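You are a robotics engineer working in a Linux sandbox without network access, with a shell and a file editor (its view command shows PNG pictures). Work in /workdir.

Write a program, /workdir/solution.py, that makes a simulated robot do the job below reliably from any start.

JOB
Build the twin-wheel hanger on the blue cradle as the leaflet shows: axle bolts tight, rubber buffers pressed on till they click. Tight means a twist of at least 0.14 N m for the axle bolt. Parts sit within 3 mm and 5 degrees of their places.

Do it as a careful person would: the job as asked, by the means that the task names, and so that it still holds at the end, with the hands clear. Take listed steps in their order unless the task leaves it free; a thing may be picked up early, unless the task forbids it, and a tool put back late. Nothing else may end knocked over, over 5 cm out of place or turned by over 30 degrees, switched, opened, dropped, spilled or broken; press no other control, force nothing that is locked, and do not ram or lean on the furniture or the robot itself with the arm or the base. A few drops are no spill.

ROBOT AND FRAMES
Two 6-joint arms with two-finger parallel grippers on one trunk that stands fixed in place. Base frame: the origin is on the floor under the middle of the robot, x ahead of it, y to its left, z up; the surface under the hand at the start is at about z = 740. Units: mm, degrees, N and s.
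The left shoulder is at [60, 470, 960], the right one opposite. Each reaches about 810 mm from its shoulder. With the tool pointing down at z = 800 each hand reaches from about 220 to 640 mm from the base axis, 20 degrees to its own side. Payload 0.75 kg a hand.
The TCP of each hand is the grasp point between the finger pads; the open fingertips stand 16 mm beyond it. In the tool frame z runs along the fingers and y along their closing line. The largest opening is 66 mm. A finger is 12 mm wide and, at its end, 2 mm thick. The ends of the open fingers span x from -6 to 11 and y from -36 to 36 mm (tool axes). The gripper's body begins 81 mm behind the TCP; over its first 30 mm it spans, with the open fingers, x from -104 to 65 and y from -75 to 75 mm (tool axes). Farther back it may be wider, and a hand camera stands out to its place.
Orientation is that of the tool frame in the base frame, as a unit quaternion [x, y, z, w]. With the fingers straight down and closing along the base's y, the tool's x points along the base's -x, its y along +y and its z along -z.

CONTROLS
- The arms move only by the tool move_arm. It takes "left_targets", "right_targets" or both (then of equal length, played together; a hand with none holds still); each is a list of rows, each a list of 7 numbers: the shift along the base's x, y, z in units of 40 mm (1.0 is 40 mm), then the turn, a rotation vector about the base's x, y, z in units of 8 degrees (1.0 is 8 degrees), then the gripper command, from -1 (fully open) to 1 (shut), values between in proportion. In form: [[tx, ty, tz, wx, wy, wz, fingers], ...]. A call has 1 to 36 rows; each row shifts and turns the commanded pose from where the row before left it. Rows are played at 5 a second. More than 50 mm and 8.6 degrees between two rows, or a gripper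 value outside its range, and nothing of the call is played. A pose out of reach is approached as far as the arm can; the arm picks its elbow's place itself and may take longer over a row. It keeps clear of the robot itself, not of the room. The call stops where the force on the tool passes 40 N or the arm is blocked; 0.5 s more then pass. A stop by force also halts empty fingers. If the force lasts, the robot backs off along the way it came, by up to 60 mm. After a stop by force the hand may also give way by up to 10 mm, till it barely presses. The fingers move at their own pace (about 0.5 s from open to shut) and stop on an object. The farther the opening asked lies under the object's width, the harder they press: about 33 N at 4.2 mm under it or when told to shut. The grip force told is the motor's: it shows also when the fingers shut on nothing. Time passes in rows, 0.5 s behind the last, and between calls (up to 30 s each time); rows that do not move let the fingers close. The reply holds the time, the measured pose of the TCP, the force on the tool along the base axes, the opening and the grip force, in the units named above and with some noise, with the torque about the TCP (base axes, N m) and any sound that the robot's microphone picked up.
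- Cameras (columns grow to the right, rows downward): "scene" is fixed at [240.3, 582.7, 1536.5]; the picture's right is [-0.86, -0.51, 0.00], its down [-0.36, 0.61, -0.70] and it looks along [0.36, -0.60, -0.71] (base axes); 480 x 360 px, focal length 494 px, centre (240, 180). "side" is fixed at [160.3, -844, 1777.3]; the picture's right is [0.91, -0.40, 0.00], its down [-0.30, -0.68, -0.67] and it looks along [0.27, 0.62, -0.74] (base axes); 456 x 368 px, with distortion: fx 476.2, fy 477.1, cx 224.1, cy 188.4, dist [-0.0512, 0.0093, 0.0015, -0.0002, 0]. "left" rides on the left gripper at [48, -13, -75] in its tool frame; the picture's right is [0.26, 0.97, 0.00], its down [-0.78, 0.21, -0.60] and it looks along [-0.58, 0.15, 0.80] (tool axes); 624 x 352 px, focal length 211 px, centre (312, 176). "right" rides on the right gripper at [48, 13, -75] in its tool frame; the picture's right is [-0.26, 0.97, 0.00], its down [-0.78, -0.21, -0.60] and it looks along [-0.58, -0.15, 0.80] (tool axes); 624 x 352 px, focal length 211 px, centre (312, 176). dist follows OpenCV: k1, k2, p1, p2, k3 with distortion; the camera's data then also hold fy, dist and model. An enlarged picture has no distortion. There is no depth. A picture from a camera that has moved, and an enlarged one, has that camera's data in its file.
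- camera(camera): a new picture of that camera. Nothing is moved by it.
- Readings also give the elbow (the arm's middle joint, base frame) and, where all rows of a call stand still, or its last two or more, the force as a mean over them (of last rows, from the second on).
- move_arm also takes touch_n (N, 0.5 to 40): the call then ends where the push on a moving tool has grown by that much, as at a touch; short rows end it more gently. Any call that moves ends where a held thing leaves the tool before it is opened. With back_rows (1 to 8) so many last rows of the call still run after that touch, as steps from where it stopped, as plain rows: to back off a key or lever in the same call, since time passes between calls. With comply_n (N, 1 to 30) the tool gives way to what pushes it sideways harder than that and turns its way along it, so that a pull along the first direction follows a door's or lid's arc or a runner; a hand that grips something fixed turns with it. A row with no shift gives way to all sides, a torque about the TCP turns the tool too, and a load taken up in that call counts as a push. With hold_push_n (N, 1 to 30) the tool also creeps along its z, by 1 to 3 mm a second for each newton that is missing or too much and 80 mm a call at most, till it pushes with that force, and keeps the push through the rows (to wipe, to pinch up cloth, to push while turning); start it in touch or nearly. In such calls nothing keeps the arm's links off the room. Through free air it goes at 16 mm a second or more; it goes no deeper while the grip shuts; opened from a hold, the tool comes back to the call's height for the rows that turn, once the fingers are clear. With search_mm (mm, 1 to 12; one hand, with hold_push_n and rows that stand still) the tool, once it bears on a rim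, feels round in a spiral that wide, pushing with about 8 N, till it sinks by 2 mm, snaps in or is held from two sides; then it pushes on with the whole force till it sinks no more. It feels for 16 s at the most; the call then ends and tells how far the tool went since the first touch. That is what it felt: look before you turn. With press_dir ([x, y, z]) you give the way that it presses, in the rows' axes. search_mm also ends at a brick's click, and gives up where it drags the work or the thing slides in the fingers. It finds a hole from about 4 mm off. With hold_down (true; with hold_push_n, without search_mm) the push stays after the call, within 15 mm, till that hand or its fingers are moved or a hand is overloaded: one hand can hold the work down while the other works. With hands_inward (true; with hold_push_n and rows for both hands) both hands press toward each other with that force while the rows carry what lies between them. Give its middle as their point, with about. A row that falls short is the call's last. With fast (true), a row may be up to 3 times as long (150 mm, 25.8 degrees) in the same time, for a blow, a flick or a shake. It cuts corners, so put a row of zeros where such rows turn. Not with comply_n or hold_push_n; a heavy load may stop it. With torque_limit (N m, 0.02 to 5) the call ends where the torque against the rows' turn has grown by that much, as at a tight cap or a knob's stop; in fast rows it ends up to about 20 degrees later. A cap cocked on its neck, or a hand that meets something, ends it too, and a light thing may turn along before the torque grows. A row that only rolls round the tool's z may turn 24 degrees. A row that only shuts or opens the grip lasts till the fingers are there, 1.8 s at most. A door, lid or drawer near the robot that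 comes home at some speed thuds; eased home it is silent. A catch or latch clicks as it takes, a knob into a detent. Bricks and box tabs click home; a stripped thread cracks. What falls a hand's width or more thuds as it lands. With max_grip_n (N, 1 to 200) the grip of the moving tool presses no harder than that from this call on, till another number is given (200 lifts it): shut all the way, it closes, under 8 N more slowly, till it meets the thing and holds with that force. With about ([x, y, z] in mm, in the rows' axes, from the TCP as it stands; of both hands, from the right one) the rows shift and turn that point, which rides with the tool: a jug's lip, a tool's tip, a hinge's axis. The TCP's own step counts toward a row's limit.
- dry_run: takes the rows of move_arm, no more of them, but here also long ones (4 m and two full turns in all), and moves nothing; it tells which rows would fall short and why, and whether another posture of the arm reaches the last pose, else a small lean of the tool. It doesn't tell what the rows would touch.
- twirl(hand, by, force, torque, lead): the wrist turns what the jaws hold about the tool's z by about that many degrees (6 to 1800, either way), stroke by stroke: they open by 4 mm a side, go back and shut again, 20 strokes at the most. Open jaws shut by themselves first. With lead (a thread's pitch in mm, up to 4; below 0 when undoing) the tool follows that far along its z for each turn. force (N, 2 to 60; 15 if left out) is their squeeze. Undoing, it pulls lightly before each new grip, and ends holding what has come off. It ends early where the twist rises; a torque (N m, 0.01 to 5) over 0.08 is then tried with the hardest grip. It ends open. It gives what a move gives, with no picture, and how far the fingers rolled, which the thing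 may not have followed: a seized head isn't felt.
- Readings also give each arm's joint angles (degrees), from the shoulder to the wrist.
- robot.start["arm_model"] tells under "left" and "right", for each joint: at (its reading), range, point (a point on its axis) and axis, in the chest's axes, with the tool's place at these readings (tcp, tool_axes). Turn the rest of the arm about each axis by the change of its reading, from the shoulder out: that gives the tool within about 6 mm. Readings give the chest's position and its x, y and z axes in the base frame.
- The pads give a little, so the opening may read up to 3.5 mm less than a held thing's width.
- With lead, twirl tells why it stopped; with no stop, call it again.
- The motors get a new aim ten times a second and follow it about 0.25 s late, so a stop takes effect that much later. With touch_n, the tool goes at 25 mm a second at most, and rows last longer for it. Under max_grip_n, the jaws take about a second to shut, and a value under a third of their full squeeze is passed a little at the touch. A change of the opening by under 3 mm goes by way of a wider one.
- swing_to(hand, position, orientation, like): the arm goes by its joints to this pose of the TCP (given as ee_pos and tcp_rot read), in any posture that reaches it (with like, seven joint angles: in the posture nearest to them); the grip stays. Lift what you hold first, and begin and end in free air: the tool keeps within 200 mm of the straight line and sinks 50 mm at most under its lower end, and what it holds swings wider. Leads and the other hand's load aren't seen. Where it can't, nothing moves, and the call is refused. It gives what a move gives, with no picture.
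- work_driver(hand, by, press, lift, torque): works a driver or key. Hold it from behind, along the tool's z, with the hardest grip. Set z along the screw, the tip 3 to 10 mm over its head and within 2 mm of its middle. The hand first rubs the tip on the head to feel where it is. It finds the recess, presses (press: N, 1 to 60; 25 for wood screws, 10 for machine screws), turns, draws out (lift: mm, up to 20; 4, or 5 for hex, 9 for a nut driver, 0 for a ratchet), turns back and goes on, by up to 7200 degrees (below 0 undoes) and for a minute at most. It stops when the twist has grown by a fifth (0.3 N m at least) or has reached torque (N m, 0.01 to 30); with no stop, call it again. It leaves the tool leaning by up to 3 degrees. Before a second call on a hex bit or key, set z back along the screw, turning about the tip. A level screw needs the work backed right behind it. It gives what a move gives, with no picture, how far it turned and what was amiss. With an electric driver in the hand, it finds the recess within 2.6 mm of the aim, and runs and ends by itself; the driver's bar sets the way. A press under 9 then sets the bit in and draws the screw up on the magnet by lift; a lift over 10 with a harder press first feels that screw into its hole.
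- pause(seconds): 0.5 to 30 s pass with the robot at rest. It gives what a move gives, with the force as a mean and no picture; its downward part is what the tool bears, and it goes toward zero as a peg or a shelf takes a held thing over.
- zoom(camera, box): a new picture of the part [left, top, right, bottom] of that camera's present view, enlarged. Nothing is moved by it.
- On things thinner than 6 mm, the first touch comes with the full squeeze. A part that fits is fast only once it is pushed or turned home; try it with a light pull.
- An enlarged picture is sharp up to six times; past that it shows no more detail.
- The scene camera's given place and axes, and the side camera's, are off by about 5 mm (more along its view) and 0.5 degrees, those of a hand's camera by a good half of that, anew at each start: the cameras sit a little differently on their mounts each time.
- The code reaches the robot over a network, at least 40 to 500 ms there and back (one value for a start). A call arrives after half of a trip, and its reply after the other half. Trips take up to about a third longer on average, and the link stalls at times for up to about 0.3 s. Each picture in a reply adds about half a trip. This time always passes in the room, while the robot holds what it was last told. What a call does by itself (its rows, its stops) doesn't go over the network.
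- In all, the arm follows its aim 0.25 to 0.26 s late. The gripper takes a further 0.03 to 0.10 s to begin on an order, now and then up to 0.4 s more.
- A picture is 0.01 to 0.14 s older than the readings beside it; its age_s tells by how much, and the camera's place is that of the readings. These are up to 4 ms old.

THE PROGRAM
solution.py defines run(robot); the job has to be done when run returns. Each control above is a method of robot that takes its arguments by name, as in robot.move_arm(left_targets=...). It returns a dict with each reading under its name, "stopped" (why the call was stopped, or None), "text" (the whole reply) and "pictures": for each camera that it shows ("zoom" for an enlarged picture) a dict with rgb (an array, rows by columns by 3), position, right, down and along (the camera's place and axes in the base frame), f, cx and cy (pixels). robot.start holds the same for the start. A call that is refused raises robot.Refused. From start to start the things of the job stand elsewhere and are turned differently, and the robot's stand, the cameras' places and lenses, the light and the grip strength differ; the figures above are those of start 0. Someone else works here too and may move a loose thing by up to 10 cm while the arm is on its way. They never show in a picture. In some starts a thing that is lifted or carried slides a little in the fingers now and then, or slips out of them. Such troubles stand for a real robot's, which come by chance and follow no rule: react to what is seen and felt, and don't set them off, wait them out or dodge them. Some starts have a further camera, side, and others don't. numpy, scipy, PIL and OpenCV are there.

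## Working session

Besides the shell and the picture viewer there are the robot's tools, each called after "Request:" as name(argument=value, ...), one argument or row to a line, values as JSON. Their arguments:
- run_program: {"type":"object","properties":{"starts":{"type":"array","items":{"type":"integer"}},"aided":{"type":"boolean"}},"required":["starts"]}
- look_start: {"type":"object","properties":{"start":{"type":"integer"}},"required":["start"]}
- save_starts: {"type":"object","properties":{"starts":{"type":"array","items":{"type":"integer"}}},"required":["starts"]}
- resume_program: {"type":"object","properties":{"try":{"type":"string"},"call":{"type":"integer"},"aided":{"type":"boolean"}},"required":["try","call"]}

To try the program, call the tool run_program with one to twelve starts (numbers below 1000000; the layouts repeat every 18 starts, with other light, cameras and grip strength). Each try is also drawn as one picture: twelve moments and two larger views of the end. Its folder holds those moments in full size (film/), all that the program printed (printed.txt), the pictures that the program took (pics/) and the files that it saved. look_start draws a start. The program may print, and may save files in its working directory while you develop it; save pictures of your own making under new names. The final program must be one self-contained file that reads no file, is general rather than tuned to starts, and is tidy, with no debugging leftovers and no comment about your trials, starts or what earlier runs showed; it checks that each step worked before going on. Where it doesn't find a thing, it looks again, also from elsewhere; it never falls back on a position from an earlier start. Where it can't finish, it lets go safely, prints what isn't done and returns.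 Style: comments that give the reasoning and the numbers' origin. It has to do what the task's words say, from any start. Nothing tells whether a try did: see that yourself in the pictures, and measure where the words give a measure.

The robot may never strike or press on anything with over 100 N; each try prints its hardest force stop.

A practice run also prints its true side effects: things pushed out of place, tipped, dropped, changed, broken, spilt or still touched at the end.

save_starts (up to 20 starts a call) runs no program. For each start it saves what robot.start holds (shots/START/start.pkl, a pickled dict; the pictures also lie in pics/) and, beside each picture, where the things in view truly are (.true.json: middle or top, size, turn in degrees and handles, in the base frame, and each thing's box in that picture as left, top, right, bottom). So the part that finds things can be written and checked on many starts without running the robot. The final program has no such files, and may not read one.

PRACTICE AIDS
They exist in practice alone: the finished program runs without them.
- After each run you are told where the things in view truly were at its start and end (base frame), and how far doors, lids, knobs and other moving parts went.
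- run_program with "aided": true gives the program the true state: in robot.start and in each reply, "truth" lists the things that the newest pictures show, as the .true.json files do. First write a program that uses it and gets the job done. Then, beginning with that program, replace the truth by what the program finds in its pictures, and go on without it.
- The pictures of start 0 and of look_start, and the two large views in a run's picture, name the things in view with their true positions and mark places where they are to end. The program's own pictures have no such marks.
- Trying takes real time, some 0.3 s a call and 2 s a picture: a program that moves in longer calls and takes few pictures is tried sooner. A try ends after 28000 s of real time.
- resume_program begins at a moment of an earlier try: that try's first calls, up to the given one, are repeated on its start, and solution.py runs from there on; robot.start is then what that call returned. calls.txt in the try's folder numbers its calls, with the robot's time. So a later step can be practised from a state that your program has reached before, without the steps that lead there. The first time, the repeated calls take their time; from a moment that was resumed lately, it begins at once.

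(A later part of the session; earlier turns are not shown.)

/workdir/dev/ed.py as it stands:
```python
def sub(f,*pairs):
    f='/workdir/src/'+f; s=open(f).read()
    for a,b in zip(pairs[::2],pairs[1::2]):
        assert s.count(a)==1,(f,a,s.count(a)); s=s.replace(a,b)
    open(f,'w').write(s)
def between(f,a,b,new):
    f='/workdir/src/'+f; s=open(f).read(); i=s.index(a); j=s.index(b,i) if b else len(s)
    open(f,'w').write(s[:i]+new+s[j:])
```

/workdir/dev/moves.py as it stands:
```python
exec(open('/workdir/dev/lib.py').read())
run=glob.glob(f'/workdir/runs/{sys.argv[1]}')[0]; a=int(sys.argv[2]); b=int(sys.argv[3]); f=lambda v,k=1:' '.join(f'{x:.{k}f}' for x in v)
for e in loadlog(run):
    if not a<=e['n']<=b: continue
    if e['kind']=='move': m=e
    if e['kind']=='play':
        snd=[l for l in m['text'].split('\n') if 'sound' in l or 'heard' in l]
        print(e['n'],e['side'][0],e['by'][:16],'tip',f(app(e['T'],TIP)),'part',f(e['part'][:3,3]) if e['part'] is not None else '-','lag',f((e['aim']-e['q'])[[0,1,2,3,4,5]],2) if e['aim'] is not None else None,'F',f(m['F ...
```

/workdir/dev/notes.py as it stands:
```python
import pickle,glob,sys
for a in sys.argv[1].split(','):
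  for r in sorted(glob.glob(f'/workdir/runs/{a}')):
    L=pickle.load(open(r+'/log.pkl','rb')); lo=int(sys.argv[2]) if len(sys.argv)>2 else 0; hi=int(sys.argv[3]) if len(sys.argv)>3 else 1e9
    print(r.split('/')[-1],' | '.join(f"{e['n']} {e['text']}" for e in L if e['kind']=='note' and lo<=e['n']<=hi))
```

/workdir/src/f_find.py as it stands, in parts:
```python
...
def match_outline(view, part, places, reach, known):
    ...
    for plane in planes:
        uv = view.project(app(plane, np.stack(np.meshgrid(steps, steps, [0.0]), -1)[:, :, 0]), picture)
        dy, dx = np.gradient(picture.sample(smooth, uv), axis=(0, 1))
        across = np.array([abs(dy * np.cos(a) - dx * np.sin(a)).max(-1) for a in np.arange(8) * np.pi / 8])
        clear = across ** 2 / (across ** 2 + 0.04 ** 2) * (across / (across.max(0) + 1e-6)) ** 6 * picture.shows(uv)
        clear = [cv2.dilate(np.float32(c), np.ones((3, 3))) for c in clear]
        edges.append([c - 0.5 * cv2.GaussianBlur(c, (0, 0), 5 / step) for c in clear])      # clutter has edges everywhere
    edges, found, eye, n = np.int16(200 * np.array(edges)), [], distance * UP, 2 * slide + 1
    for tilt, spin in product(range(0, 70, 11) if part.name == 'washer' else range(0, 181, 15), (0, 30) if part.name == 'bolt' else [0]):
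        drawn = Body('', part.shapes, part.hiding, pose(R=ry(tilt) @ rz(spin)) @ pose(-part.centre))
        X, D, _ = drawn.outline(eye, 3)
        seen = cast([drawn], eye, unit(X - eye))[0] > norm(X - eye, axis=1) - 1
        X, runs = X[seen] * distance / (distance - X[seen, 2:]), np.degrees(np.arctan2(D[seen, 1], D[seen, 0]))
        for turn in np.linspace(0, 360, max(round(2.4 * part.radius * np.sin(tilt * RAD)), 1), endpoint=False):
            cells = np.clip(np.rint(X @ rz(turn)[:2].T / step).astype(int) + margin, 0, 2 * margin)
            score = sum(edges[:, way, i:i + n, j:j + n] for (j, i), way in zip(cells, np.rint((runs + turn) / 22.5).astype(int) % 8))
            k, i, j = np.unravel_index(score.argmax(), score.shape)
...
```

Request:
run_program(
  starts=[235,236,240,241,242,243,244,246,247,248,249,250],
)

```text
start 235: the program ran to its end; ended at 143 s after 139 calls; force stops 0; side effects: none; picture: runs/035_start235/film.png
truly, at the start (base frame, mm): hanger frame middle [495.0, 217.0, 765.0], turned -2.0 degrees; nylon wheel middle [346.0, 19.0, 749.0], turned 120.0 degrees; brass bush middle [524.0, -217.0, 773.0], turned -90.0 degrees; axle washer middle [474.0, -217.0, 770.0], turned -90.0 degrees; nylon wheel middle [349.0, -135.0, 749.0], turned -159.0 degrees; brass bush middle [524.0, -269.0, 773.0], turned -90.0 degrees; axle washer middle [474.0, -269.0, 770.0], turned -90.0 degrees; axle bolt middle [450.0, -148.0, 747.0], turned 5.0 degrees; rubber buffer middle [424.0, -217.0, 769.0], turned -90.0 degrees; axle bolt middle [343.0, -289.0, 747.0], turned 40.0 degrees; rubber buffer middle [424.0, -269.0, 769.0], turned -90.0 degrees; nylon guide middle [435.0, -395.0, 753.0], turned -84.0 degrees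; axle board middle [499.0, -243.0, 756.0], turned -90.0 degrees; coil spring middle [345.0, -430.0, 751.0], turned -95.0 degrees; nylon guide middle [425.0, -455.0, 753.0], turned -98.0 degrees; latch plate middle [545.0, -435.0, 749.0], turned -87.0 degrees
truly, at the end (base frame, mm): hanger frame middle [487.0, 0.0, 770.0], turned -90.0 degrees; nylon wheel middle [330.0, -62.0, 749.0], turned 113.0 degrees; brass bush middle [524.0, -217.0, 773.0], turned -90.0 degrees; axle washer middle [474.0, -217.0, 770.0], turned -90.0 degrees; nylon wheel middle [349.0, -135.0, 749.0], turned -159.0 degrees; brass bush middle [524.0, -269.0, 773.0], turned -90.0 degrees; axle washer middle [474.0, -269.0, 770.0], turned -90.0 degrees; axle bolt middle [450.0, -148.0, 747.0], turned 5.0 degrees; rubber buffer middle [424.0, -217.0, 769.0], turned -90.0 degrees; axle bolt middle [343.0, -289.0, 747.0], turned 40.0 degrees; rubber buffer middle [424.0, -269.0, 769.0], turned -90.0 degrees; frame rest middle [447.0, 266.0, 746.0], turned 167.0 degrees; coil spring middle [345.0, -430.0, 751.0], turned -95.0 degrees; nylon guide middle [425.0, -455.0, 753.0], turned -98.0 degrees; nylon guide middle [435.0, -395.0, 753.0], turned -84.0 degrees; latch bar middle [345.0, -630.0, 746.0], turned -88.0 degrees
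139 match_outline:1135 < likely_poses:1562 < best_pose:1571 < identify_part:1586 < scan:1470 < locate:1656 < pick:1729 < fetch:1789 <  AttributeError: 'int' object has no attribute 'argmax'
139 calls 139 sim 142 real 236

start 236: the program ran to its end; ended at 1136 s after 765 calls; force stops 0; side effects: none; picture: runs/035_start236/film.png
truly, at the start (base frame, mm): hanger frame middle [407.0, 341.0, 765.0], turned 47.0 degrees; nylon wheel middle [342.0, 60.0, 749.0], turned -60.0 degrees; brass bush middle [511.0, -54.0, 773.0], turned -86.0 degrees; axle washer middle [462.0, -58.0, 770.0], turned -86.0 degrees; nylon wheel middle [344.0, -194.0, 749.0], turned -64.0 degrees; brass bush middle [515.0, -106.0, 773.0], turned -86.0 degrees; axle washer middle [466.0, -110.0, 770.0], turned -86.0 degrees; axle bolt middle [625.0, -208.0, 747.0], turned 1.0 degrees; rubber buffer middle [412.0, -62.0, 769.0], turned -86.0 degrees; axle bolt middle [468.0, -179.0, 747.0], turned 9.0 degrees; rubber buffer middle [416.0, -113.0, 769.0], turned -86.0 degrees; axle board middle [489.0, -82.0, 756.0], turned -86.0 degrees; nylon guide middle [435.0, -295.0, 753.0], turned -84.0 degrees; coil spring middle [345.0, -330.0, 751.0], turned -95.0 degrees; frame rest middle [447.0, 368.0, 746.0], turned -159.0 degrees; nylon guide middle [425.0, -355.0, 753.0], turned -98.0 degrees
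truly, at the end (base frame, mm): hanger frame middle [486.0, 100.0, 770.0], turned -90.0 degrees; nylon wheel middle [534.0, 150.0, 769.0], turned 178.0 degrees; brass bush middle [534.0, 150.0, 773.0], turned -20.0 degrees; axle washer middle [534.0, 150.0, 788.0], turned -68.0 degrees; nylon wheel middle [535.0, 50.0, 769.0], turned -165.0 degrees; brass bush middle [535.0, 50.0, 773.0], turned -32.0 degrees; axle washer middle [535.0, 50.0, 788.0], turned -28.0 degrees; axle bolt middle [534.0, 50.0, 778.0], turned 156.0 degrees; rubber buffer middle [534.0, 206.0, 770.0], turned -131.0 degrees; axle bolt middle [534.0, 150.0, 778.0], turned -8.0 degrees; rubber buffer middle [534.0, -6.0, 770.0], turned 6.0 degrees; latch bar middle [345.0, -530.0, 746.0], turned -88.0 degrees; anti-jump disc middle [360.0, 550.0, 749.0], turned -90.0 degrees; wax pot middle [460.0, 535.0, 763.0], turned -90.0 degrees; coil spring middle [345.0, -330.0, 751.0], turned -95.0 degrees; nylon guide middle [425.0, -355.0, 753.0], turned -98.0 degrees
765 The hanger is built.
765 calls 765 sim 1136 real 1892

start 240: the program ran to its end; ended at 234 s after 202 calls; force stops 0; side effects: none; picture: runs/035_start240/film.png
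truly, at the start (base frame, mm): hanger frame middle [525.0, 257.0, 766.0], turned 94.0 degrees; nylon wheel middle [381.0, -158.0, 749.0], turned 8.0 degrees; brass bush middle [566.0, -193.0, 773.0], turned -91.0 degrees; axle washer middle [516.0, -192.0, 770.0], turned -91.0 degrees; nylon wheel middle [373.0, -260.0, 749.0], turned 69.0 degrees; brass bush middle [565.0, -245.0, 773.0], turned -91.0 degrees; axle washer middle [515.0, -244.0, 770.0], turned -91.0 degrees; axle bolt middle [676.0, -91.0, 747.0], turned -32.0 degrees; rubber buffer middle [466.0, -192.0, 769.0], turned -91.0 degrees; axle bolt middle [660.0, -342.0, 747.0], turned -106.0 degrees; rubber buffer middle [465.0, -244.0, 769.0], turned -91.0 degrees; coil spring middle [395.0, -430.0, 751.0], turned -95.0 degrees; nylon guide middle [485.0, -395.0, 753.0], turned -84.0 degrees; nylon guide middle [475.0, -455.0, 753.0], turned -98.0 degrees; axle board middle [541.0, -218.0, 756.0], turned -91.0 degrees; frame rest middle [496.0, 258.0, 746.0], turned -158.0 degrees
truly, at the end (base frame, mm): hanger frame middle [537.0, 0.0, 770.0], turned -90.0 degrees; nylon wheel middle [409.0, -141.0, 749.0], turned 5.0 degrees; brass bush middle [566.0, -193.0, 773.0], turned -91.0 degrees; axle washer middle [516.0, -192.0, 770.0], turned -91.0 degrees; nylon wheel middle [373.0, -260.0, 749.0], turned 69.0 degrees; brass bush middle [565.0, -245.0, 773.0], turned -91.0 degrees; axle washer middle [515.0, -244.0, 770.0], turned -91.0 degrees; axle bolt middle [676.0, -91.0, 747.0], turned -32.0 degrees; rubber buffer middle [466.0, -192.0, 769.0], turned -91.0 degrees; axle bolt middle [660.0, -342.0, 747.0], turned -106.0 degrees; rubber buffer middle [465.0, -244.0, 769.0], turned -91.0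 degrees; anti-jump disc middle [410.0, 450.0, 749.0], turned -90.0 degrees; anti-jump disc middle [395.0, 530.0, 749.0], turned -90.0 degrees; axle board middle [541.0, -218.0, 756.0], turned -91.0 degrees; wax pot middle [510.0, 435.0, 763.0], turned -90.0 degrees; floor guide middle [510.0, 525.0, 757.0], turned -102.0 degrees
192 slide in the left wheel: the left arm was stopped in row 8 (left hand): the held thing left the tool
202 match_outline:1135 < likely_poses:1562 < best_pose:1571 < identify_part:1586 < scan:1470 < search:1420 < choose:1965 < place_wheel AttributeError: 'int' object has no attribute 'argmax'
202 calls 202 sim 234 real 355

start 241: the program ran to its end; ended at 260 s after 223 calls; force stops 0; side effects: none; picture: runs/035_start241/film.png
truly, at the start (base frame, mm): hanger frame middle [345.0, 349.0, 766.0], turned -68.0 degrees; nylon wheel middle [273.0, -89.0, 749.0], turned 47.0 degrees; brass bush middle [520.0, -84.0, 773.0], turned -89.0 degrees; axle washer middle [470.0, -84.0, 770.0], turned -89.0 degrees; nylon wheel middle [321.0, -217.0, 749.0], turned -78.0 degrees; brass bush middle [521.0, -136.0, 773.0], turned -89.0 degrees; axle washer middle [471.0, -136.0, 770.0], turned -89.0 degrees; axle bolt middle [298.0, 16.0, 747.0], turned -118.0 degrees; rubber buffer middle [420.0, -85.0, 769.0], turned -89.0 degrees; axle bolt middle [595.0, -246.0, 747.0], turned -11.0 degrees; rubber buffer middle [421.0, -137.0, 769.0], turned -89.0 degrees; nylon guide middle [385.0, -295.0, 753.0], turned -84.0 degrees; axle board middle [496.0, -110.0, 756.0], turned -89.0 degrees; coil spring middle [295.0, -330.0, 751.0], turned -95.0 degrees; nylon guide middle [375.0, -355.0, 753.0], turned -98.0 degrees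; latch plate middle [495.0, -335.0, 749.0], turned -87.0 degrees
truly, at the end (base frame, mm): hanger frame middle [436.0, 100.0, 770.0], turned -90.0 degrees; nylon wheel middle [485.0, 150.0, 769.0], turned -143.0 degrees; brass bush middle [520.0, -84.0, 773.0], turned -89.0 degrees; axle washer middle [470.0, -84.0, 770.0], turned -89.0 degrees; nylon wheel middle [323.0, -216.0, 749.0], turned -66.0 degrees; brass bush middle [521.0, -136.0, 773.0], turned -89.0 degrees; axle washer middle [471.0, -136.0, 770.0], turned -89.0 degrees; axle bolt middle [298.0, 16.0, 747.0], turned -118.0 degrees; rubber buffer middle [420.0, -85.0, 769.0], turned -89.0 degrees; axle bolt middle [595.0, -246.0, 747.0], turned -11.0 degrees; rubber buffer middle [421.0, -137.0, 769.0], turned -89.0 degrees; anti-jump disc middle [310.0, 550.0, 749.0], turned -90.0 degrees; wax pot middle [410.0, 535.0, 763.0], turned -90.0 degrees; nylon guide middle [385.0, -295.0, 753.0], turned -84.0 degrees; anti-jump disc middle [295.0, 630.0, 749.0], turned -90.0 degrees; floor guide middle [410.0, 625.0, 757.0], turned -102.0 degrees
215 slide in the right wheel: the right arm was stopped in row 8 (right hand): the held thing left the tool
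223 match_outline:1135 < likely_poses:1562 < best_pose:1571 < identify_part:1586 < scan:1470 < search:1420 < choose:1965 < place_wheel AttributeError: 'int' object has no attribute 'argmax'
223 calls 223 sim 260 real 376

start 242: the program ran to its end; ended at 1599 s after 1152 calls; force stops 0; side effects: none; picture: runs/035_start242/film.png
truly, at the start (base frame, mm): hanger frame middle [519.0, 212.0, 766.0], turned 174.0 degrees; nylon wheel middle [343.0, -165.0, 749.0], turned -58.0 degrees; brass bush middle [540.0, -194.0, 773.0], turned -91.0 degrees; axle washer middle [490.0, -194.0, 770.0], turned -91.0 degrees; nylon wheel middle [318.0, -268.0, 749.0], turned -159.0 degrees; brass bush middle [539.0, -246.0, 773.0], turned -91.0 degrees; axle washer middle [489.0, -246.0, 770.0], turned -91.0 degrees; axle bolt middle [613.0, -331.0, 747.0], turned 166.0 degrees; rubber buffer middle [440.0, -193.0, 769.0], turned -91.0 degrees; axle bolt middle [602.0, 12.0, 747.0], turned -35.0 degrees; rubber buffer middle [439.0, -245.0, 769.0], turned -91.0 degrees; nylon guide middle [435.0, -395.0, 753.0], turned -84.0 degrees; coil spring middle [345.0, -430.0, 751.0], turned -95.0 degrees; axle board middle [514.0, -220.0, 756.0], turned -91.0 degrees; nylon guide middle [425.0, -455.0, 753.0], turned -98.0 degrees; latch plate middle [545.0, -435.0, 749.0], turned -87.0 degrees
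truly, at the end (base frame, mm): hanger frame middle [486.0, 0.0, 770.0], turned -91.0 degrees; nylon wheel middle [535.0, 49.0, 769.0], turned 0.0 degrees; brass bush middle [535.0, 49.0, 773.0], turned -19.0 degrees; axle washer middle [535.0, 49.0, 788.0], turned -168.0 degrees; nylon wheel middle [534.0, -50.0, 769.0], turned -29.0 degrees; brass bush middle [534.0, -50.0, 773.0], turned -4.0 degrees; axle washer middle [534.0, -50.0, 788.0], turned 18.0 degrees; axle bolt middle [534.0, -51.0, 778.0], turned 44.0 degrees; rubber buffer middle [535.0, 105.0, 770.0], turned -21.0 degrees; axle bolt middle [535.0, 49.0, 778.0], turned -72.0 degrees; rubber buffer middle [533.0, -107.0, 770.0], turned 131.0 degrees; coil spring middle [345.0, -430.0, 751.0], turned -95.0 degrees; anti-jump disc middle [345.0, 530.0, 749.0], turned -90.0 degrees; anti-jump disc middle [360.0, 450.0, 749.0], turned -90.0 degrees; nylon guide middle [425.0, -455.0, 753.0], turned -98.0 degrees; nylon guide middle [435.0, -395.0, 753.0], turned -84.0 degrees
562 put in the left bolt: the fingers do not get down round the bolt
577 put in the left bolt: the fingers do not get down round the bolt
595 put in the left bolt: the fingers do not get down round the bolt
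612 put in the left bolt: the fingers do not get down round the bolt
630 put in the left bolt: the fingers do not get down round the bolt
647 put in the left bolt: the fingers do not get down round the bolt
1010 press on the left buffer: the buffer is not where it was expected
1022 press on the left buffer: the buffer is out of reach
1152 The hanger is built.
1152 calls 1152 sim 1599 real 2551

start 243: the program ran to its end; ended at 1295 s after 912 calls; force stops 0; side effects: none; picture: runs/035_start243/film.png
truly, at the start (base frame, mm): hanger frame middle [445.0, 238.0, 761.0], turned 67.0 degrees; nylon wheel middle [310.0, 9.0, 749.0], turned 135.0 degrees; brass bush middle [482.0, -203.0, 773.0], turned -73.0 degrees; axle washer middle [434.0, -218.0, 770.0], turned -73.0 degrees; nylon wheel middle [284.0, -297.0, 749.0], turned -13.0 degrees; brass bush middle [497.0, -253.0, 773.0], turned -73.0 degrees; axle washer middle [449.0, -268.0, 770.0], turned -73.0 degrees; axle bolt middle [341.0, -110.0, 747.0], turned -171.0 degrees; rubber buffer middle [386.0, -233.0, 769.0], turned -73.0 degrees; axle bolt middle [584.0, -36.0, 747.0], turned -165.0 degrees; rubber buffer middle [402.0, -282.0, 769.0], turned -73.0 degrees; nylon guide middle [385.0, -395.0, 753.0], turned -84.0 degrees; nylon guide middle [375.0, -455.0, 753.0], turned -98.0 degrees; frame rest middle [364.0, 244.0, 746.0], turned 161.0 degrees; latch plate middle [495.0, -435.0, 749.0], turned -87.0 degrees; axle board middle [466.0, -235.0, 756.0], turned -73.0 degrees
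truly, at the end (base frame, mm): hanger frame middle [436.0, 0.0, 770.0], turned -90.0 degrees; nylon wheel middle [485.0, 50.0, 769.0], turned -82.0 degrees; brass bush middle [485.0, 50.0, 773.0], turned 26.0 degrees; axle washer middle [485.0, 50.0, 788.0], turned 3.0 degrees; nylon wheel middle [484.0, -50.0, 769.0], turned 159.0 degrees; brass bush middle [484.0, -50.0, 773.0], turned 37.0 degrees; axle washer middle [484.0, -50.0, 788.0], turned 47.0 degrees; axle bolt middle [484.0, -50.0, 778.0], turned 33.0 degrees; rubber buffer middle [485.0, 106.0, 770.0], turned -164.0 degrees; axle bolt middle [485.0, 50.0, 778.0], turned -11.0 degrees; rubber buffer middle [484.0, -106.0, 770.0], turned 54.0 degrees; anti-jump disc middle [310.0, 450.0, 749.0], turned -90.0 degrees; nylon guide middle [375.0, -455.0, 753.0], turned -98.0 degrees; coil spring middle [295.0, -430.0, 751.0], turned -95.0 degrees; wax pot middle [410.0, 435.0, 763.0], turned -90.0 degrees; anti-jump disc middle [295.0, 530.0, 749.0], turned -90.0 degrees
912 The hanger is built.
912 calls 912 sim 1295 real 2106

start 244: the program ran to its end; ended at 1484 s after 909 calls; force stops 0; side effects: none; picture: runs/035_start244/film.png
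truly, at the start (base frame, mm): hanger frame middle [410.0, 296.0, 766.0], turned -172.0 degrees; nylon wheel middle [395.0, 73.0, 749.0], turned -31.0 degrees; brass bush middle [590.0, -149.0, 773.0], turned -90.0 degrees; axle washer middle [540.0, -149.0, 770.0], turned -90.0 degrees; nylon wheel middle [417.0, -296.0, 749.0], turned 114.0 degrees; brass bush middle [590.0, -201.0, 773.0], turned -90.0 degrees; axle washer middle [540.0, -201.0, 770.0], turned -90.0 degrees; axle bolt middle [723.0, -187.0, 747.0], turned -15.0 degrees; rubber buffer middle [490.0, -149.0, 769.0], turned -90.0 degrees; axle bolt middle [597.0, -82.0, 747.0], turned -83.0 degrees; rubber buffer middle [490.0, -201.0, 769.0], turned -90.0 degrees; frame rest middle [409.0, 304.0, 746.0], turned -172.0 degrees; coil spring middle [395.0, -380.0, 751.0], turned -95.0 degrees; nylon guide middle [485.0, -345.0, 753.0], turned -84.0 degrees; axle board middle [565.0, -175.0, 756.0], turned -90.0 degrees; nylon guide middle [475.0, -405.0, 753.0], turned -98.0 degrees
truly, at the end (base frame, mm): hanger frame middle [536.0, 50.0, 770.0], turned -90.0 degrees; nylon wheel middle [585.0, 100.0, 769.0], turned 99.0 degrees; brass bush middle [585.0, 99.0, 773.0], turned -68.0 degrees; axle washer middle [585.0, 99.0, 788.0], turned -5.0 degrees; nylon wheel middle [584.0, 0.0, 769.0], turned -29.0 degrees; brass bush middle [584.0, -1.0, 773.0], turned -48.0 degrees; axle washer middle [584.0, 0.0, 788.0], turned -28.0 degrees; axle bolt middle [584.0, -1.0, 778.0], turned 85.0 degrees; rubber buffer middle [585.0, 155.0, 770.0], turned 64.0 degrees; axle bolt middle [585.0, 99.0, 778.0], turned 37.0 degrees; rubber buffer middle [584.0, -57.0, 770.0], turned 31.0 degrees; anti-jump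 disc middle [410.0, 500.0, 749.0], turned -90.0 degrees; latch bar middle [395.0, -580.0, 746.0], turned -88.0 degrees; coil spring middle [395.0, -380.0, 751.0], turned -95.0 degrees; anti-jump disc middle [395.0, 580.0, 749.0], turned -90.0 degrees; nylon guide middle [475.0, -405.0, 753.0], turned -98.0 degrees
431 lay on the right washer: the right arm was stopped in row 2 (right hand): the held thing left the tool
909 The hanger is built.
909 calls 909 sim 1484 real 2405

start 246: the program ran to its end; ended at 1463 s after 935 calls; force stops 0; side effects: none; picture: runs/035_start246/film.png
truly, at the start (base frame, mm): hanger frame middle [473.0, 327.0, 766.0], turned -62.0 degrees; nylon wheel middle [358.0, 111.0, 749.0], turned 163.0 degrees; brass bush middle [540.0, -99.0, 773.0], turned -90.0 degrees; axle washer middle [490.0, -99.0, 770.0], turned -90.0 degrees; nylon wheel middle [344.0, -77.0, 749.0], turned 7.0 degrees; brass bush middle [540.0, -151.0, 773.0], turned -90.0 degrees; axle washer middle [490.0, -151.0, 770.0], turned -90.0 degrees; axle bolt middle [566.0, -208.0, 747.0], turned 25.0 degrees; rubber buffer middle [440.0, -99.0, 769.0], turned -90.0 degrees; axle bolt middle [593.0, -11.0, 747.0], turned 168.0 degrees; rubber buffer middle [440.0, -151.0, 769.0], turned -90.0 degrees; nylon guide middle [435.0, -295.0, 753.0], turned -84.0 degrees; axle board middle [515.0, -125.0, 756.0], turned -90.0 degrees; coil spring middle [345.0, -330.0, 751.0], turned -95.0 degrees; nylon guide middle [425.0, -355.0, 753.0], turned -98.0 degrees; latch plate middle [545.0, -335.0, 749.0], turned -87.0 degrees
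truly, at the end (base frame, mm): hanger frame middle [486.0, 100.0, 770.0], turned -91.0 degrees; nylon wheel middle [535.0, 149.0, 769.0], turned 48.0 degrees; brass bush middle [535.0, 149.0, 773.0], turned -60.0 degrees; axle washer middle [535.0, 149.0, 788.0], turned -18.0 degrees; nylon wheel middle [534.0, 50.0, 769.0], turned 73.0 degrees; brass bush middle [534.0, 49.0, 773.0], turned -127.0 degrees; axle washer middle [534.0, 49.0, 788.0], turned -172.0 degrees; axle bolt middle [534.0, 49.0, 778.0], turned 78.0 degrees; rubber buffer middle [536.0, 205.0, 770.0], turned -124.0 degrees; axle bolt middle [535.0, 149.0, 778.0], turned 170.0 degrees; rubber buffer middle [533.0, -7.0, 770.0], turned -159.0 degrees; latch bar middle [345.0, -530.0, 746.0], turned -88.0 degrees; anti-jump disc middle [360.0, 550.0, 749.0], turned -90.0 degrees; wax pot middle [460.0, 535.0, 763.0], turned -90.0 degrees; coil spring middle [345.0, -330.0, 751.0], turned -95.0 degrees; nylon guide middle [425.0, -355.0, 753.0], turned -98.0 degrees
262 put in the left bush: the left arm was stopped in row 3 (left hand): the held thing left the tool
471 put in the left bolt: the fingers do not get down round the bolt
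487 put in the left bolt: the fingers do not get down round the bolt
504 put in the left bolt: the fingers do not get down round the bolt
527 put in the left bolt: the fingers do not get down round the bolt
935 The hanger is built.
935 calls 935 sim 1463 real 2283

start 247: the program ran to its end; ended at 203 s after 183 calls; force stops 0; side effects: none; picture: runs/035_start247/film.png
truly, at the start (base frame, mm): hanger frame middle [467.0, 227.0, 766.0], turned 30.0 degrees; nylon wheel middle [340.0, -93.0, 749.0], turned 50.0 degrees; brass bush middle [515.0, -208.0, 773.0], turned -74.0 degrees; axle washer middle [467.0, -222.0, 770.0], turned -74.0 degrees; nylon wheel middle [318.0, -272.0, 749.0], turned -131.0 degrees; brass bush middle [530.0, -258.0, 773.0], turned -74.0 degrees; axle washer middle [482.0, -272.0, 770.0], turned -74.0 degrees; axle bolt middle [555.0, -147.0, 747.0], turned -153.0 degrees; rubber buffer middle [419.0, -236.0, 769.0], turned -74.0 degrees; axle bolt middle [595.0, 49.0, 747.0], turned 158.0 degrees; rubber buffer middle [434.0, -285.0, 769.0], turned -74.0 degrees; nylon guide middle [435.0, -395.0, 753.0], turned -84.0 degrees; nylon guide middle [425.0, -455.0, 753.0], turned -98.0 degrees; latch plate middle [545.0, -435.0, 749.0], turned -87.0 degrees; coil spring middle [345.0, -430.0, 751.0], turned -95.0 degrees; axle board middle [498.0, -240.0, 756.0], turned -74.0 degrees
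truly, at the end (base frame, mm): hanger frame middle [486.0, 1.0, 770.0], turned -90.0 degrees; nylon wheel middle [344.0, -23.0, 749.0], turned 51.0 degrees; brass bush middle [515.0, -208.0, 773.0], turned -74.0 degrees; axle washer middle [467.0, -222.0, 770.0], turned -74.0 degrees; nylon wheel middle [318.0, -272.0, 749.0], turned -131.0 degrees; brass bush middle [530.0, -258.0, 773.0], turned -74.0 degrees; axle washer middle [482.0, -272.0, 770.0], turned -74.0 degrees; axle bolt middle [555.0, -147.0, 747.0], turned -153.0 degrees; rubber buffer middle [419.0, -236.0, 769.0], turned -74.0 degrees; axle bolt middle [595.0, 49.0, 747.0], turned 158.0 degrees; rubber buffer middle [434.0, -285.0, 769.0], turned -74.0 degrees; axle board middle [498.0, -240.0, 756.0], turned -74.0 degrees; coil spring middle [345.0, -430.0, 751.0], turned -95.0 degrees; nylon guide middle [425.0, -455.0, 753.0], turned -98.0 degrees; nylon guide middle [435.0, -395.0, 753.0], turned -84.0 degrees; frame rest middle [429.0, 223.0, 746.0], turned -178.0 degrees
93 put the frame on its pins: the left arm was stopped in row 15 (left hand): the held thing left the tool
183 match_outline:1135 < likely_poses:1562 < best_pose:1571 < identify_part:1586 < scan:1470 < locate:1656 < pick:1729 < fetch:1789 <  AttributeError: 'int' object has no attribute 'argmax'
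183 calls 183 sim 202 real 300

start 248: the program ran to its end; ended at 1388 s after 950 calls; force stops 0; side effects: tw bolt1 is still touched; picture: runs/035_start248/film.png
truly, at the start (base frame, mm): hanger frame middle [448.0, 411.0, 766.0], turned 141.0 degrees; nylon wheel middle [330.0, 93.0, 749.0], turned -90.0 degrees; brass bush middle [548.0, -40.0, 773.0], turned -89.0 degrees; axle washer middle [498.0, -40.0, 770.0], turned -89.0 degrees; nylon wheel middle [431.0, -172.0, 749.0], turned 98.0 degrees; brass bush middle [549.0, -92.0, 773.0], turned -89.0 degrees; axle washer middle [499.0, -92.0, 770.0], turned -89.0 degrees; axle bolt middle [649.0, -159.0, 747.0], turned 91.0 degrees; rubber buffer middle [448.0, -41.0, 769.0], turned -89.0 degrees; axle bolt middle [294.0, -150.0, 747.0], turned 127.0 degrees; rubber buffer middle [449.0, -93.0, 769.0], turned -89.0 degrees; frame rest middle [412.0, 392.0, 746.0], turned 179.0 degrees; coil spring middle [345.0, -280.0, 751.0], turned -95.0 degrees; nylon guide middle [435.0, -245.0, 753.0], turned -84.0 degrees; axle board middle [523.0, -66.0, 756.0], turned -89.0 degrees; nylon guide middle [425.0, -305.0, 753.0], turned -98.0 degrees
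truly, at the end (base frame, mm): hanger frame middle [486.0, 151.0, 770.0], turned -90.0 degrees; nylon wheel middle [534.0, 201.0, 769.0], turned -164.0 degrees; brass bush middle [534.0, 201.0, 773.0], turned -36.0 degrees; axle washer middle [535.0, 201.0, 788.0], turned -50.0 degrees; nylon wheel middle [535.0, 101.0, 769.0], turned -19.0 degrees; brass bush middle [534.0, 101.0, 773.0], turned -140.0 degrees; axle washer middle [534.0, 101.0, 788.0], turned 90.0 degrees; axle bolt middle [534.0, 201.0, 778.0], turned -15.0 degrees; rubber buffer middle [447.0, -39.0, 769.0], turned -90.0 degrees; axle bolt middle [291.0, -152.0, 784.0], turned 125.0 degrees; rubber buffer middle [448.0, -91.0, 769.0], turned -90.0 degrees; coil spring middle [345.0, -280.0, 751.0], turned -95.0 degrees; nylon guide middle [435.0, -245.0, 753.0], turned -84.0 degrees; nylon guide middle [425.0, -305.0, 753.0], turned -98.0 degrees; axle board middle [523.0, -65.0, 756.0], turned -90.0 degrees; anti-jump disc middle [360.0, 600.0, 749.0], turned -90.0 degrees
76 put the frame on its pins: the frame tips in the fingers
111 put the frame on its pins: the frame tips in the fingers
558 lay on the right washer: the washer is not where it was expected
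570 lay on the right washer: the grip on the washer failed
591 lay on the right washer: the washer is not to be seen in the hand
599 lay on the right washer: the washer is not to be seen in the hand
844 put in the right bolt: the bolt is held so that it does not reach its place
848 put in the right bolt: the bolt is held so that it does not reach its place
879 put in the right bolt: the bolt is held so that it does not reach its place
883 put in the right bolt: the bolt is held so that it does not reach its place
913 put in the right bolt: the bolt is held so that it does not reach its place
917 put in the right bolt: the bolt is held so that it does not reach its place
946 put in the right bolt: the bolt is held so that it does not reach its place
950 put in the right bolt: the bolt is held so that it does not reach its place
950 print:2451 < attempt:2370 < run:2378 < dev:2463 < run:2456 RuntimeError: too many troubles
950 calls 950 sim 1388 real 1954

start 249: the program ran to its end; ended at 211 s after 203 calls; force stops 0; side effects: none; picture: runs/035_start249/film.png
truly, at the start (base frame, mm): hanger frame middle [407.0, 387.0, 766.0], turned 166.0 degrees; nylon wheel middle [360.0, 197.0, 749.0], turned -56.0 degrees; brass bush middle [559.0, -100.0, 773.0], turned -90.0 degrees; axle washer middle [509.0, -100.0, 770.0], turned -90.0 degrees; nylon wheel middle [377.0, -208.0, 749.0], turned 105.0 degrees; brass bush middle [560.0, -152.0, 773.0], turned -90.0 degrees; axle washer middle [510.0, -152.0, 770.0], turned -90.0 degrees; axle bolt middle [418.0, -34.0, 747.0], turned -78.0 degrees; rubber buffer middle [459.0, -100.0, 769.0], turned -90.0 degrees; axle bolt middle [347.0, 13.0, 747.0], turned 173.0 degrees; rubber buffer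 middle [460.0, -152.0, 769.0], turned -90.0 degrees; nylon guide middle [435.0, -295.0, 753.0], turned -84.0 degrees; coil spring middle [345.0, -330.0, 751.0], turned -95.0 degrees; nylon guide middle [425.0, -355.0, 753.0], turned -98.0 degrees; axle board middle [535.0, -126.0, 756.0], turned -90.0 degrees; frame rest middle [367.0, 376.0, 746.0], turned -173.0 degrees
truly, at the end (base frame, mm): hanger frame middle [487.0, 100.0, 770.0], turned -90.0 degrees; nylon wheel middle [537.0, 151.0, 769.0], turned 153.0 degrees; brass bush middle [559.0, -100.0, 773.0], turned -90.0 degrees; axle washer middle [509.0, -100.0, 770.0], turned -90.0 degrees; nylon wheel middle [320.0, -195.0, 749.0], turned 106.0 degrees; brass bush middle [560.0, -152.0, 773.0], turned -90.0 degrees; axle washer middle [510.0, -152.0, 770.0], turned -90.0 degrees; axle bolt middle [418.0, -34.0, 747.0], turned -78.0 degrees; rubber buffer middle [459.0, -100.0, 769.0], turned -90.0 degrees; axle bolt middle [347.0, 13.0, 747.0], turned 173.0 degrees; rubber buffer middle [460.0, -152.0, 769.0], turned -90.0 degrees; nylon guide middle [435.0, -295.0, 753.0], turned -84.0 degrees; coil spring middle [345.0, -330.0, 751.0], turned -95.0 degrees; nylon guide middle [425.0, -355.0, 753.0], turned -98.0 degrees; axle board middle [535.0, -126.0, 756.0], turned -90.0 degrees; latch plate middle [545.0, -335.0, 749.0], turned -87.0 degrees
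203 match_outline:1135 < likely_poses:1562 < best_pose:1571 < identify_part:1586 < scan:1470 < locate:1656 < pick:1729 < fetch:1789 <  AttributeError: 'int' object has no attribute 'argmax'
203 calls 203 sim 210 real 352

start 250: the program ran to its end; ended at 231 s after 175 calls; force stops 0; side effects: none; picture: runs/035_start250/film.png
truly, at the start (base frame, mm): hanger frame middle [427.0, 180.0, 764.0], turned -14.0 degrees; nylon wheel middle [609.0, -149.0, 749.0], turned 127.0 degrees; brass bush middle [532.0, -258.0, 773.0], turned -88.0 degrees; axle washer middle [482.0, -260.0, 770.0], turned -88.0 degrees; nylon wheel middle [354.0, -74.0, 749.0], turned -120.0 degrees; brass bush middle [534.0, -310.0, 773.0], turned -88.0 degrees; axle washer middle [484.0, -312.0, 770.0], turned -88.0 degrees; axle bolt middle [365.0, -407.0, 747.0], turned 70.0 degrees; rubber buffer middle [432.0, -262.0, 769.0], turned -88.0 degrees; axle bolt middle [488.0, -181.0, 747.0], turned -79.0 degrees; rubber buffer middle [434.0, -314.0, 769.0], turned -88.0 degrees; nylon guide middle [435.0, -445.0, 753.0], turned -84.0 degrees; axle board middle [508.0, -285.0, 756.0], turned -88.0 degrees; coil spring middle [345.0, -480.0, 751.0], turned -95.0 degrees; nylon guide middle [425.0, -505.0, 753.0], turned -98.0 degrees; frame rest middle [396.0, 165.0, 746.0], turned -164.0 degrees
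truly, at the end (base frame, mm): hanger frame middle [487.0, -50.0, 770.0], turned -90.0 degrees; nylon wheel middle [535.0, -1.0, 769.0], turned 163.0 degrees; brass bush middle [532.0, -258.0, 773.0], turned -88.0 degrees; axle washer middle [482.0, -260.0, 770.0], turned -88.0 degrees; nylon wheel middle [330.0, 17.0, 749.0], turned -123.0 degrees; brass bush middle [534.0, -310.0, 773.0], turned -88.0 degrees; axle washer middle [484.0, -312.0, 770.0], turned -88.0 degrees; axle bolt middle [365.0, -407.0, 747.0], turned 70.0 degrees; rubber buffer middle [432.0, -262.0, 769.0], turned -88.0 degrees; axle bolt middle [488.0, -181.0, 747.0], turned -79.0 degrees; rubber buffer middle [434.0, -314.0, 769.0], turned -88.0 degrees; frame rest middle [396.0, 166.0, 746.0], turned -164.0 degrees; anti-jump disc middle [345.0, 480.0, 749.0], turned -90.0 degrees; anti-jump disc middle [360.0, 400.0, 749.0], turned -90.0 degrees; axle board middle [508.0, -285.0, 756.0], turned -88.0 degrees; floor guide middle [460.0, 475.0, 757.0], turned -102.0 degrees
175 match_outline:1135 < likely_poses:1562 < best_pose:1571 < identify_part:1586 < scan:1470 < locate:1656 < pick:1729 < fetch:1789 <  AttributeError: 'int' object has no attribute 'argmax'
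175 calls 175 sim 229 real 333
```

```bash
cd /workdir && python3 - <<'E'
exec(open('/workdir/dev/ed.py').read())
sub('f_find.py',"range(0, 70, 11) if part.name == 'washer' else range(0, 181, 15)","range(0, 70, 11) if part.name in ('wheel', 'washer') else range(0, 181, 15)")
E
cat dev/lib.py; python3 dev/notes.py '035*248' 540 950 | tr '|' '\n'
```

```text
import glob as _g
for _f in sorted(_g.glob('/workdir/src/[a-y]_*.py')): exec(compile(open(_f).read(),_f,'exec'))
import json,pickle,glob,sys,time
np.set_printoptions(precision=2,suppress=True,linewidth=200)
def loadpic(png):
    d=json.load(open(png[:-4]+'.json')); d['rgb']=cv2.imread(png)[:,:,::-1].copy(); return d
def overlay(view,pic,bodies,scene=(),s=1):
    im=cv2.resize(pic.rgb,None,fx=s,fy=s,interpolation=cv2.INTER_CUBIC).copy()
    for b in bodies:
        e=Edges(view,pic,b,list(bodies)+list(scene))
        if not len(e): continue
        pl,cl=e.peaks(3); ok=((abs(pl)<1.3)&(cl>.25)).any(1)
        for (u,v),k in zip(e.uv*s,ok): cv2.circle(im,(int(u),int(v)),0 if s==1 else 1,(0,255,0) if k else (255,0,255),-1)
    return im
def sheet(ims,cols,out='/workdir/dev/m.png',scale=1):
    w=max(i.shape[1] for i in ims);h=max(i.shape[0] for i in ims)
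    M=np.zeros(((len(ims)+cols-1)//cols*h,w*cols,3),np.uint8)
    for k,i in enumerate(ims): M[k//cols*h:k//cols*h+i.shape[0],k%cols*w:k%cols*w+i.shape[1]]=i
    if scale!=1: M=cv2.resize(M,None,fx=scale,fy=scale,interpolation=cv2.INTER_AREA)
    cv2.imwrite(out,M[:,:,::-1])
def mkbody(d):
    n=d['name']
    if n=='finger':
        mkbody.k=1-getattr(mkbody,'k',1); b=make_fingers(0,np.eye(4))[mkbody.k]; b.T=d['T'].copy(); return b
    b={'cradle':make_cradle,'frame':make_frame,'board':make_board,'rest':make_rest}.get(n,lambda:Part(n))(); b.T=d['T'].copy(); b.held=d.get('held',False); return b
def picof(run,call):
    return Picture(loadpic(picfile(run,call)))
@lru_cache
def _picmap(run):
    calls=[int(l.split()[0]) for l in open(run+'/calls.txt') if len(l.split())>3 and l.split()[0].isdigit() and l.split()[3] in('camera','zoom')]
    files=sorted((f for f in glob.glob(run+'/pics/*.png') if not f.split('/')[-1].startswith('000')),key=lambda f:int(f.split('/')[-1].split('_')[0]))
    return dict(zip(calls[::-1],files[::-1]))
def picfile(run,call): return _picmap(run)[call]
def viewof(run,e):
    ps=[picof(run,c) for c in e['calls']]; v=View(ps[0],e['T'].copy()); v.pictures=ps; v.grey=e['grey']
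    v.fingers=[Body('finger',f.shapes,f.hiding,T) for f,T in zip(make_fingers(0,np.eye(4)),e['fingers'])]
    for p in ps:
        if v.fingers: v.mask_fingers(p)
    return v
def crop(im,uv,r,size=200):
    u,v=map(int,uv); r=int(r); p=cv2.copyMakeBorder(im,r,r,r,r,cv2.BORDER_CONSTANT); u=min(max(u,0),im.shape[1]); v=min(max(v,0),im.shape[0])
    return cv2.resize(p[v:v+2*r,u:u+2*r],(size,size),interpolation=cv2.INTER_AREA if 2*r>size else cv2.INTER_CUBIC)
def label(im,t): 
    im=im.copy(); cv2.putText(im,str(t),(2,11),0,.4,(255,255,0),1); return im
def loadlog(run): return pickle.load(open(run+'/log.pkl','rb'))
035_start248 558 identify washer [561.4  97.2 762. ] 0.92 [547.8 101.5 784.7] 0 
 558 !! lay on the right washer: the washer is not where it was expected 
 562 washer l (-25, 'top') 2.0  
 569 short -0.8 
 570 !! lay on the right washer: the grip on the washer failed 
 575 washer l (20, 'top') 4.2  
 586 short -1.4 
 591 !! lay on the right washer: the washer is not to be seen in the hand 
 599 !! lay on the right washer: the washer is not to be seen in the hand 
 615 washer l (-20, 'flat') 7.7  
 627 short -0.3 
 655 washer off [-0.3 -0.3  0.4] 
 655 bolt r (-110, 'shank') 15.5 stage 
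 668 short -0.1 
 683 bolt l (-55, 'top') 5.5  
 698 short -1.2 
 727 peck bolt 0.2 [0.4 0.6] 0.0 
 740 bolt in [-0.7 -0.5  0.5] 
 744 stands 0.82 [ 0.1 -0.5  2.1] 
 744 turn l 10 20 1.6 
 748 stands 0.66 [-0.5 -0.   3.8] 
 823 tight 18 18.2 0.05 [0.09, 0.13, 0.25, 0.34, 0.43] 32.7 
 827 stands 0.69 [-0.4  0.   0.3] 
 827 bolt r (-55, 'top') 10.1  
 843 short 0.1 
 844 !! put in the right bolt: the bolt is held so that it does not reach its place 
 848 !! put in the right bolt: the bolt is held so that it does not reach its place 
 866 bolt r (-55, 'top') 9.1  
 878 short 0.2 
 879 !! put in the right bolt: the bolt is held so that it does not reach its place 
 883 !! put in the right bolt: the bolt is held so that it does not reach its place 
 901 bolt r (-55, 'top') 9.0  
 912 short -1.2 
 913 !! put in the right bolt: the bolt is held so that it does not reach its place 
 917 !! put in the right bolt: the bolt is held so that it does not reach its place 
 936 bolt r (-55, 'top') 9.0  
 945 short 0.3 
 946 !! put in the right bolt: the bolt is held so that it does not reach its place 
 950 !! put in the right bolt: the bolt is held so that it does not reach its place 
 950 !! print:2451 < attempt:2370 < run:2378 < dev:2463 < run:2456 RuntimeError: too many troubles
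```

```bash
cd /workdir && python3 dev/notes.py '035*242' 540 700 | tr '|' '\n';  python3 dev/notes.py '035*246' 450 560 | tr '|' '\n'; python3 dev/moves.py '035*242' 548 563
```

```text
035_start242 540 identify bolt [ 347. -450.  748.] 0 
 543 identify bolt [ 563. -414.  748.] 0 
 544 identify bolt [ 614. -345.  748.] 0.81 [ 610.3 -356.1  747.2] 80 
 544 bolt l (-90, 'pinch') 25.3 stage 
 562 short 5.4 
 562 !! put in the left bolt: the fingers do not get down round the bolt 
 567 bolt l (90, 'pinch') 24.6 stage 
 577 short 5.7 
 577 !! put in the left bolt: the fingers do not get down round the bolt 
 582 bolt l (-90, 'pinch') 24.3 stage 
 595 short 8.5 
 595 !! put in the left bolt: the fingers do not get down round the bolt 
 600 bolt l (-90, 'pinch') 26.1 stage 
 612 short 5.7 
 612 !! put in the left bolt: the fingers do not get down round the bolt 
 617 bolt l (90, 'pinch') 26.4 stage 
 630 short 6.1 
 630 !! put in the left bolt: the fingers do not get down round the bolt 
 635 bolt l (-90, 'pinch') 27.0 stage 
 647 short 8.0 
 647 !! put in the left bolt: the fingers do not get down round the bolt 
 652 bolt l (90, 'pinch') 28.2 stage 
 666 short 3.5 
 679 bolt l (-55, 'top') 5.6  
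 687 short 0.4
035_start246 457 washer off [0.4 0.6 0.3] 
 457 bolt l (-90, 'pinch') 26.2 stage 
 471 short 6.2 
 471 !! put in the left bolt: the fingers do not get down round the bolt 
 476 bolt l (-90, 'pinch') 29.5 stage 
 487 short 6.3 
 487 !! put in the left bolt: the fingers do not get down round the bolt 
 492 bolt l (-90, 'pinch') 31.3 stage 
 504 short 5.7 
 504 !! put in the left bolt: the fingers do not get down round the bolt 
 509 bolt l (-90, 'pinch') 33.4 stage 
 527 short 6.7 
 527 !! put in the left bolt: the fingers do not get down round the bolt 
 532 bolt l (-90, 'pinch') 35.1 stage 
 545 short 3.3 
 559 bolt l (-50, 'top') 5.6 
552 l follow<travel tip 587.7 -24.1 784.6 part - lag 0.45 -0.46 -1.53 0.12 0.06 -0.35 F -4 3 1 Mz 0.0 w 65.9 
555 l follow<descend tip 591.2 -27.6 764.1 part - lag -0.18 -0.52 -1.58 0.37 0.07 -0.07 F -4 2 1 Mz 0.03 w 16.9 
556 l nudge<settle tip 591.9 -28.6 764.3 part - lag -0.21 -0.28 -1.51 0.41 0.79 -0.39 F 1 -1 0 Mz 0.01 w 16.9 
557 l nudge<settle tip 589.7 -27.5 759.0 part - lag -0.20 -0.39 -1.32 0.43 0.68 -0.22 F -1 -1 2 Mz 0.0 w 16.9 
558 l nudge<lower tip 589.7 -27.9 758.9 part - lag -0.23 -0.21 -1.40 0.73 0.69 -0.57 F -1 1 5 Mz -0.01 w 16.9 
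559 l nudge<lower tip 589.8 -27.8 758.9 part - lag -0.21 -0.08 -1.26 0.86 0.59 -0.53 F -4 2 4 Mz -0.02 w 17.1 
560 l nudge<lower tip 589.7 -27.8 759.1 part - lag -0.06 0.13 -1.26 0.10 0.77 -0.06 F -5 4 7 Mz -0.03 w 16.9 
561 l nudge<lower tip 589.7 -27.8 759.0 part - lag -0.06 0.30 -1.25 0.20 0.81 -0.06 F -5 4 7 Mz -0.06 w 16.9 
562 l nudge<lower tip 589.9 -27.7 759.1 part - lag -0.07 0.32 -0.77 0.17 0.26 -0.05 F -6 5 9 Mz -0.03 w 16.9 
```

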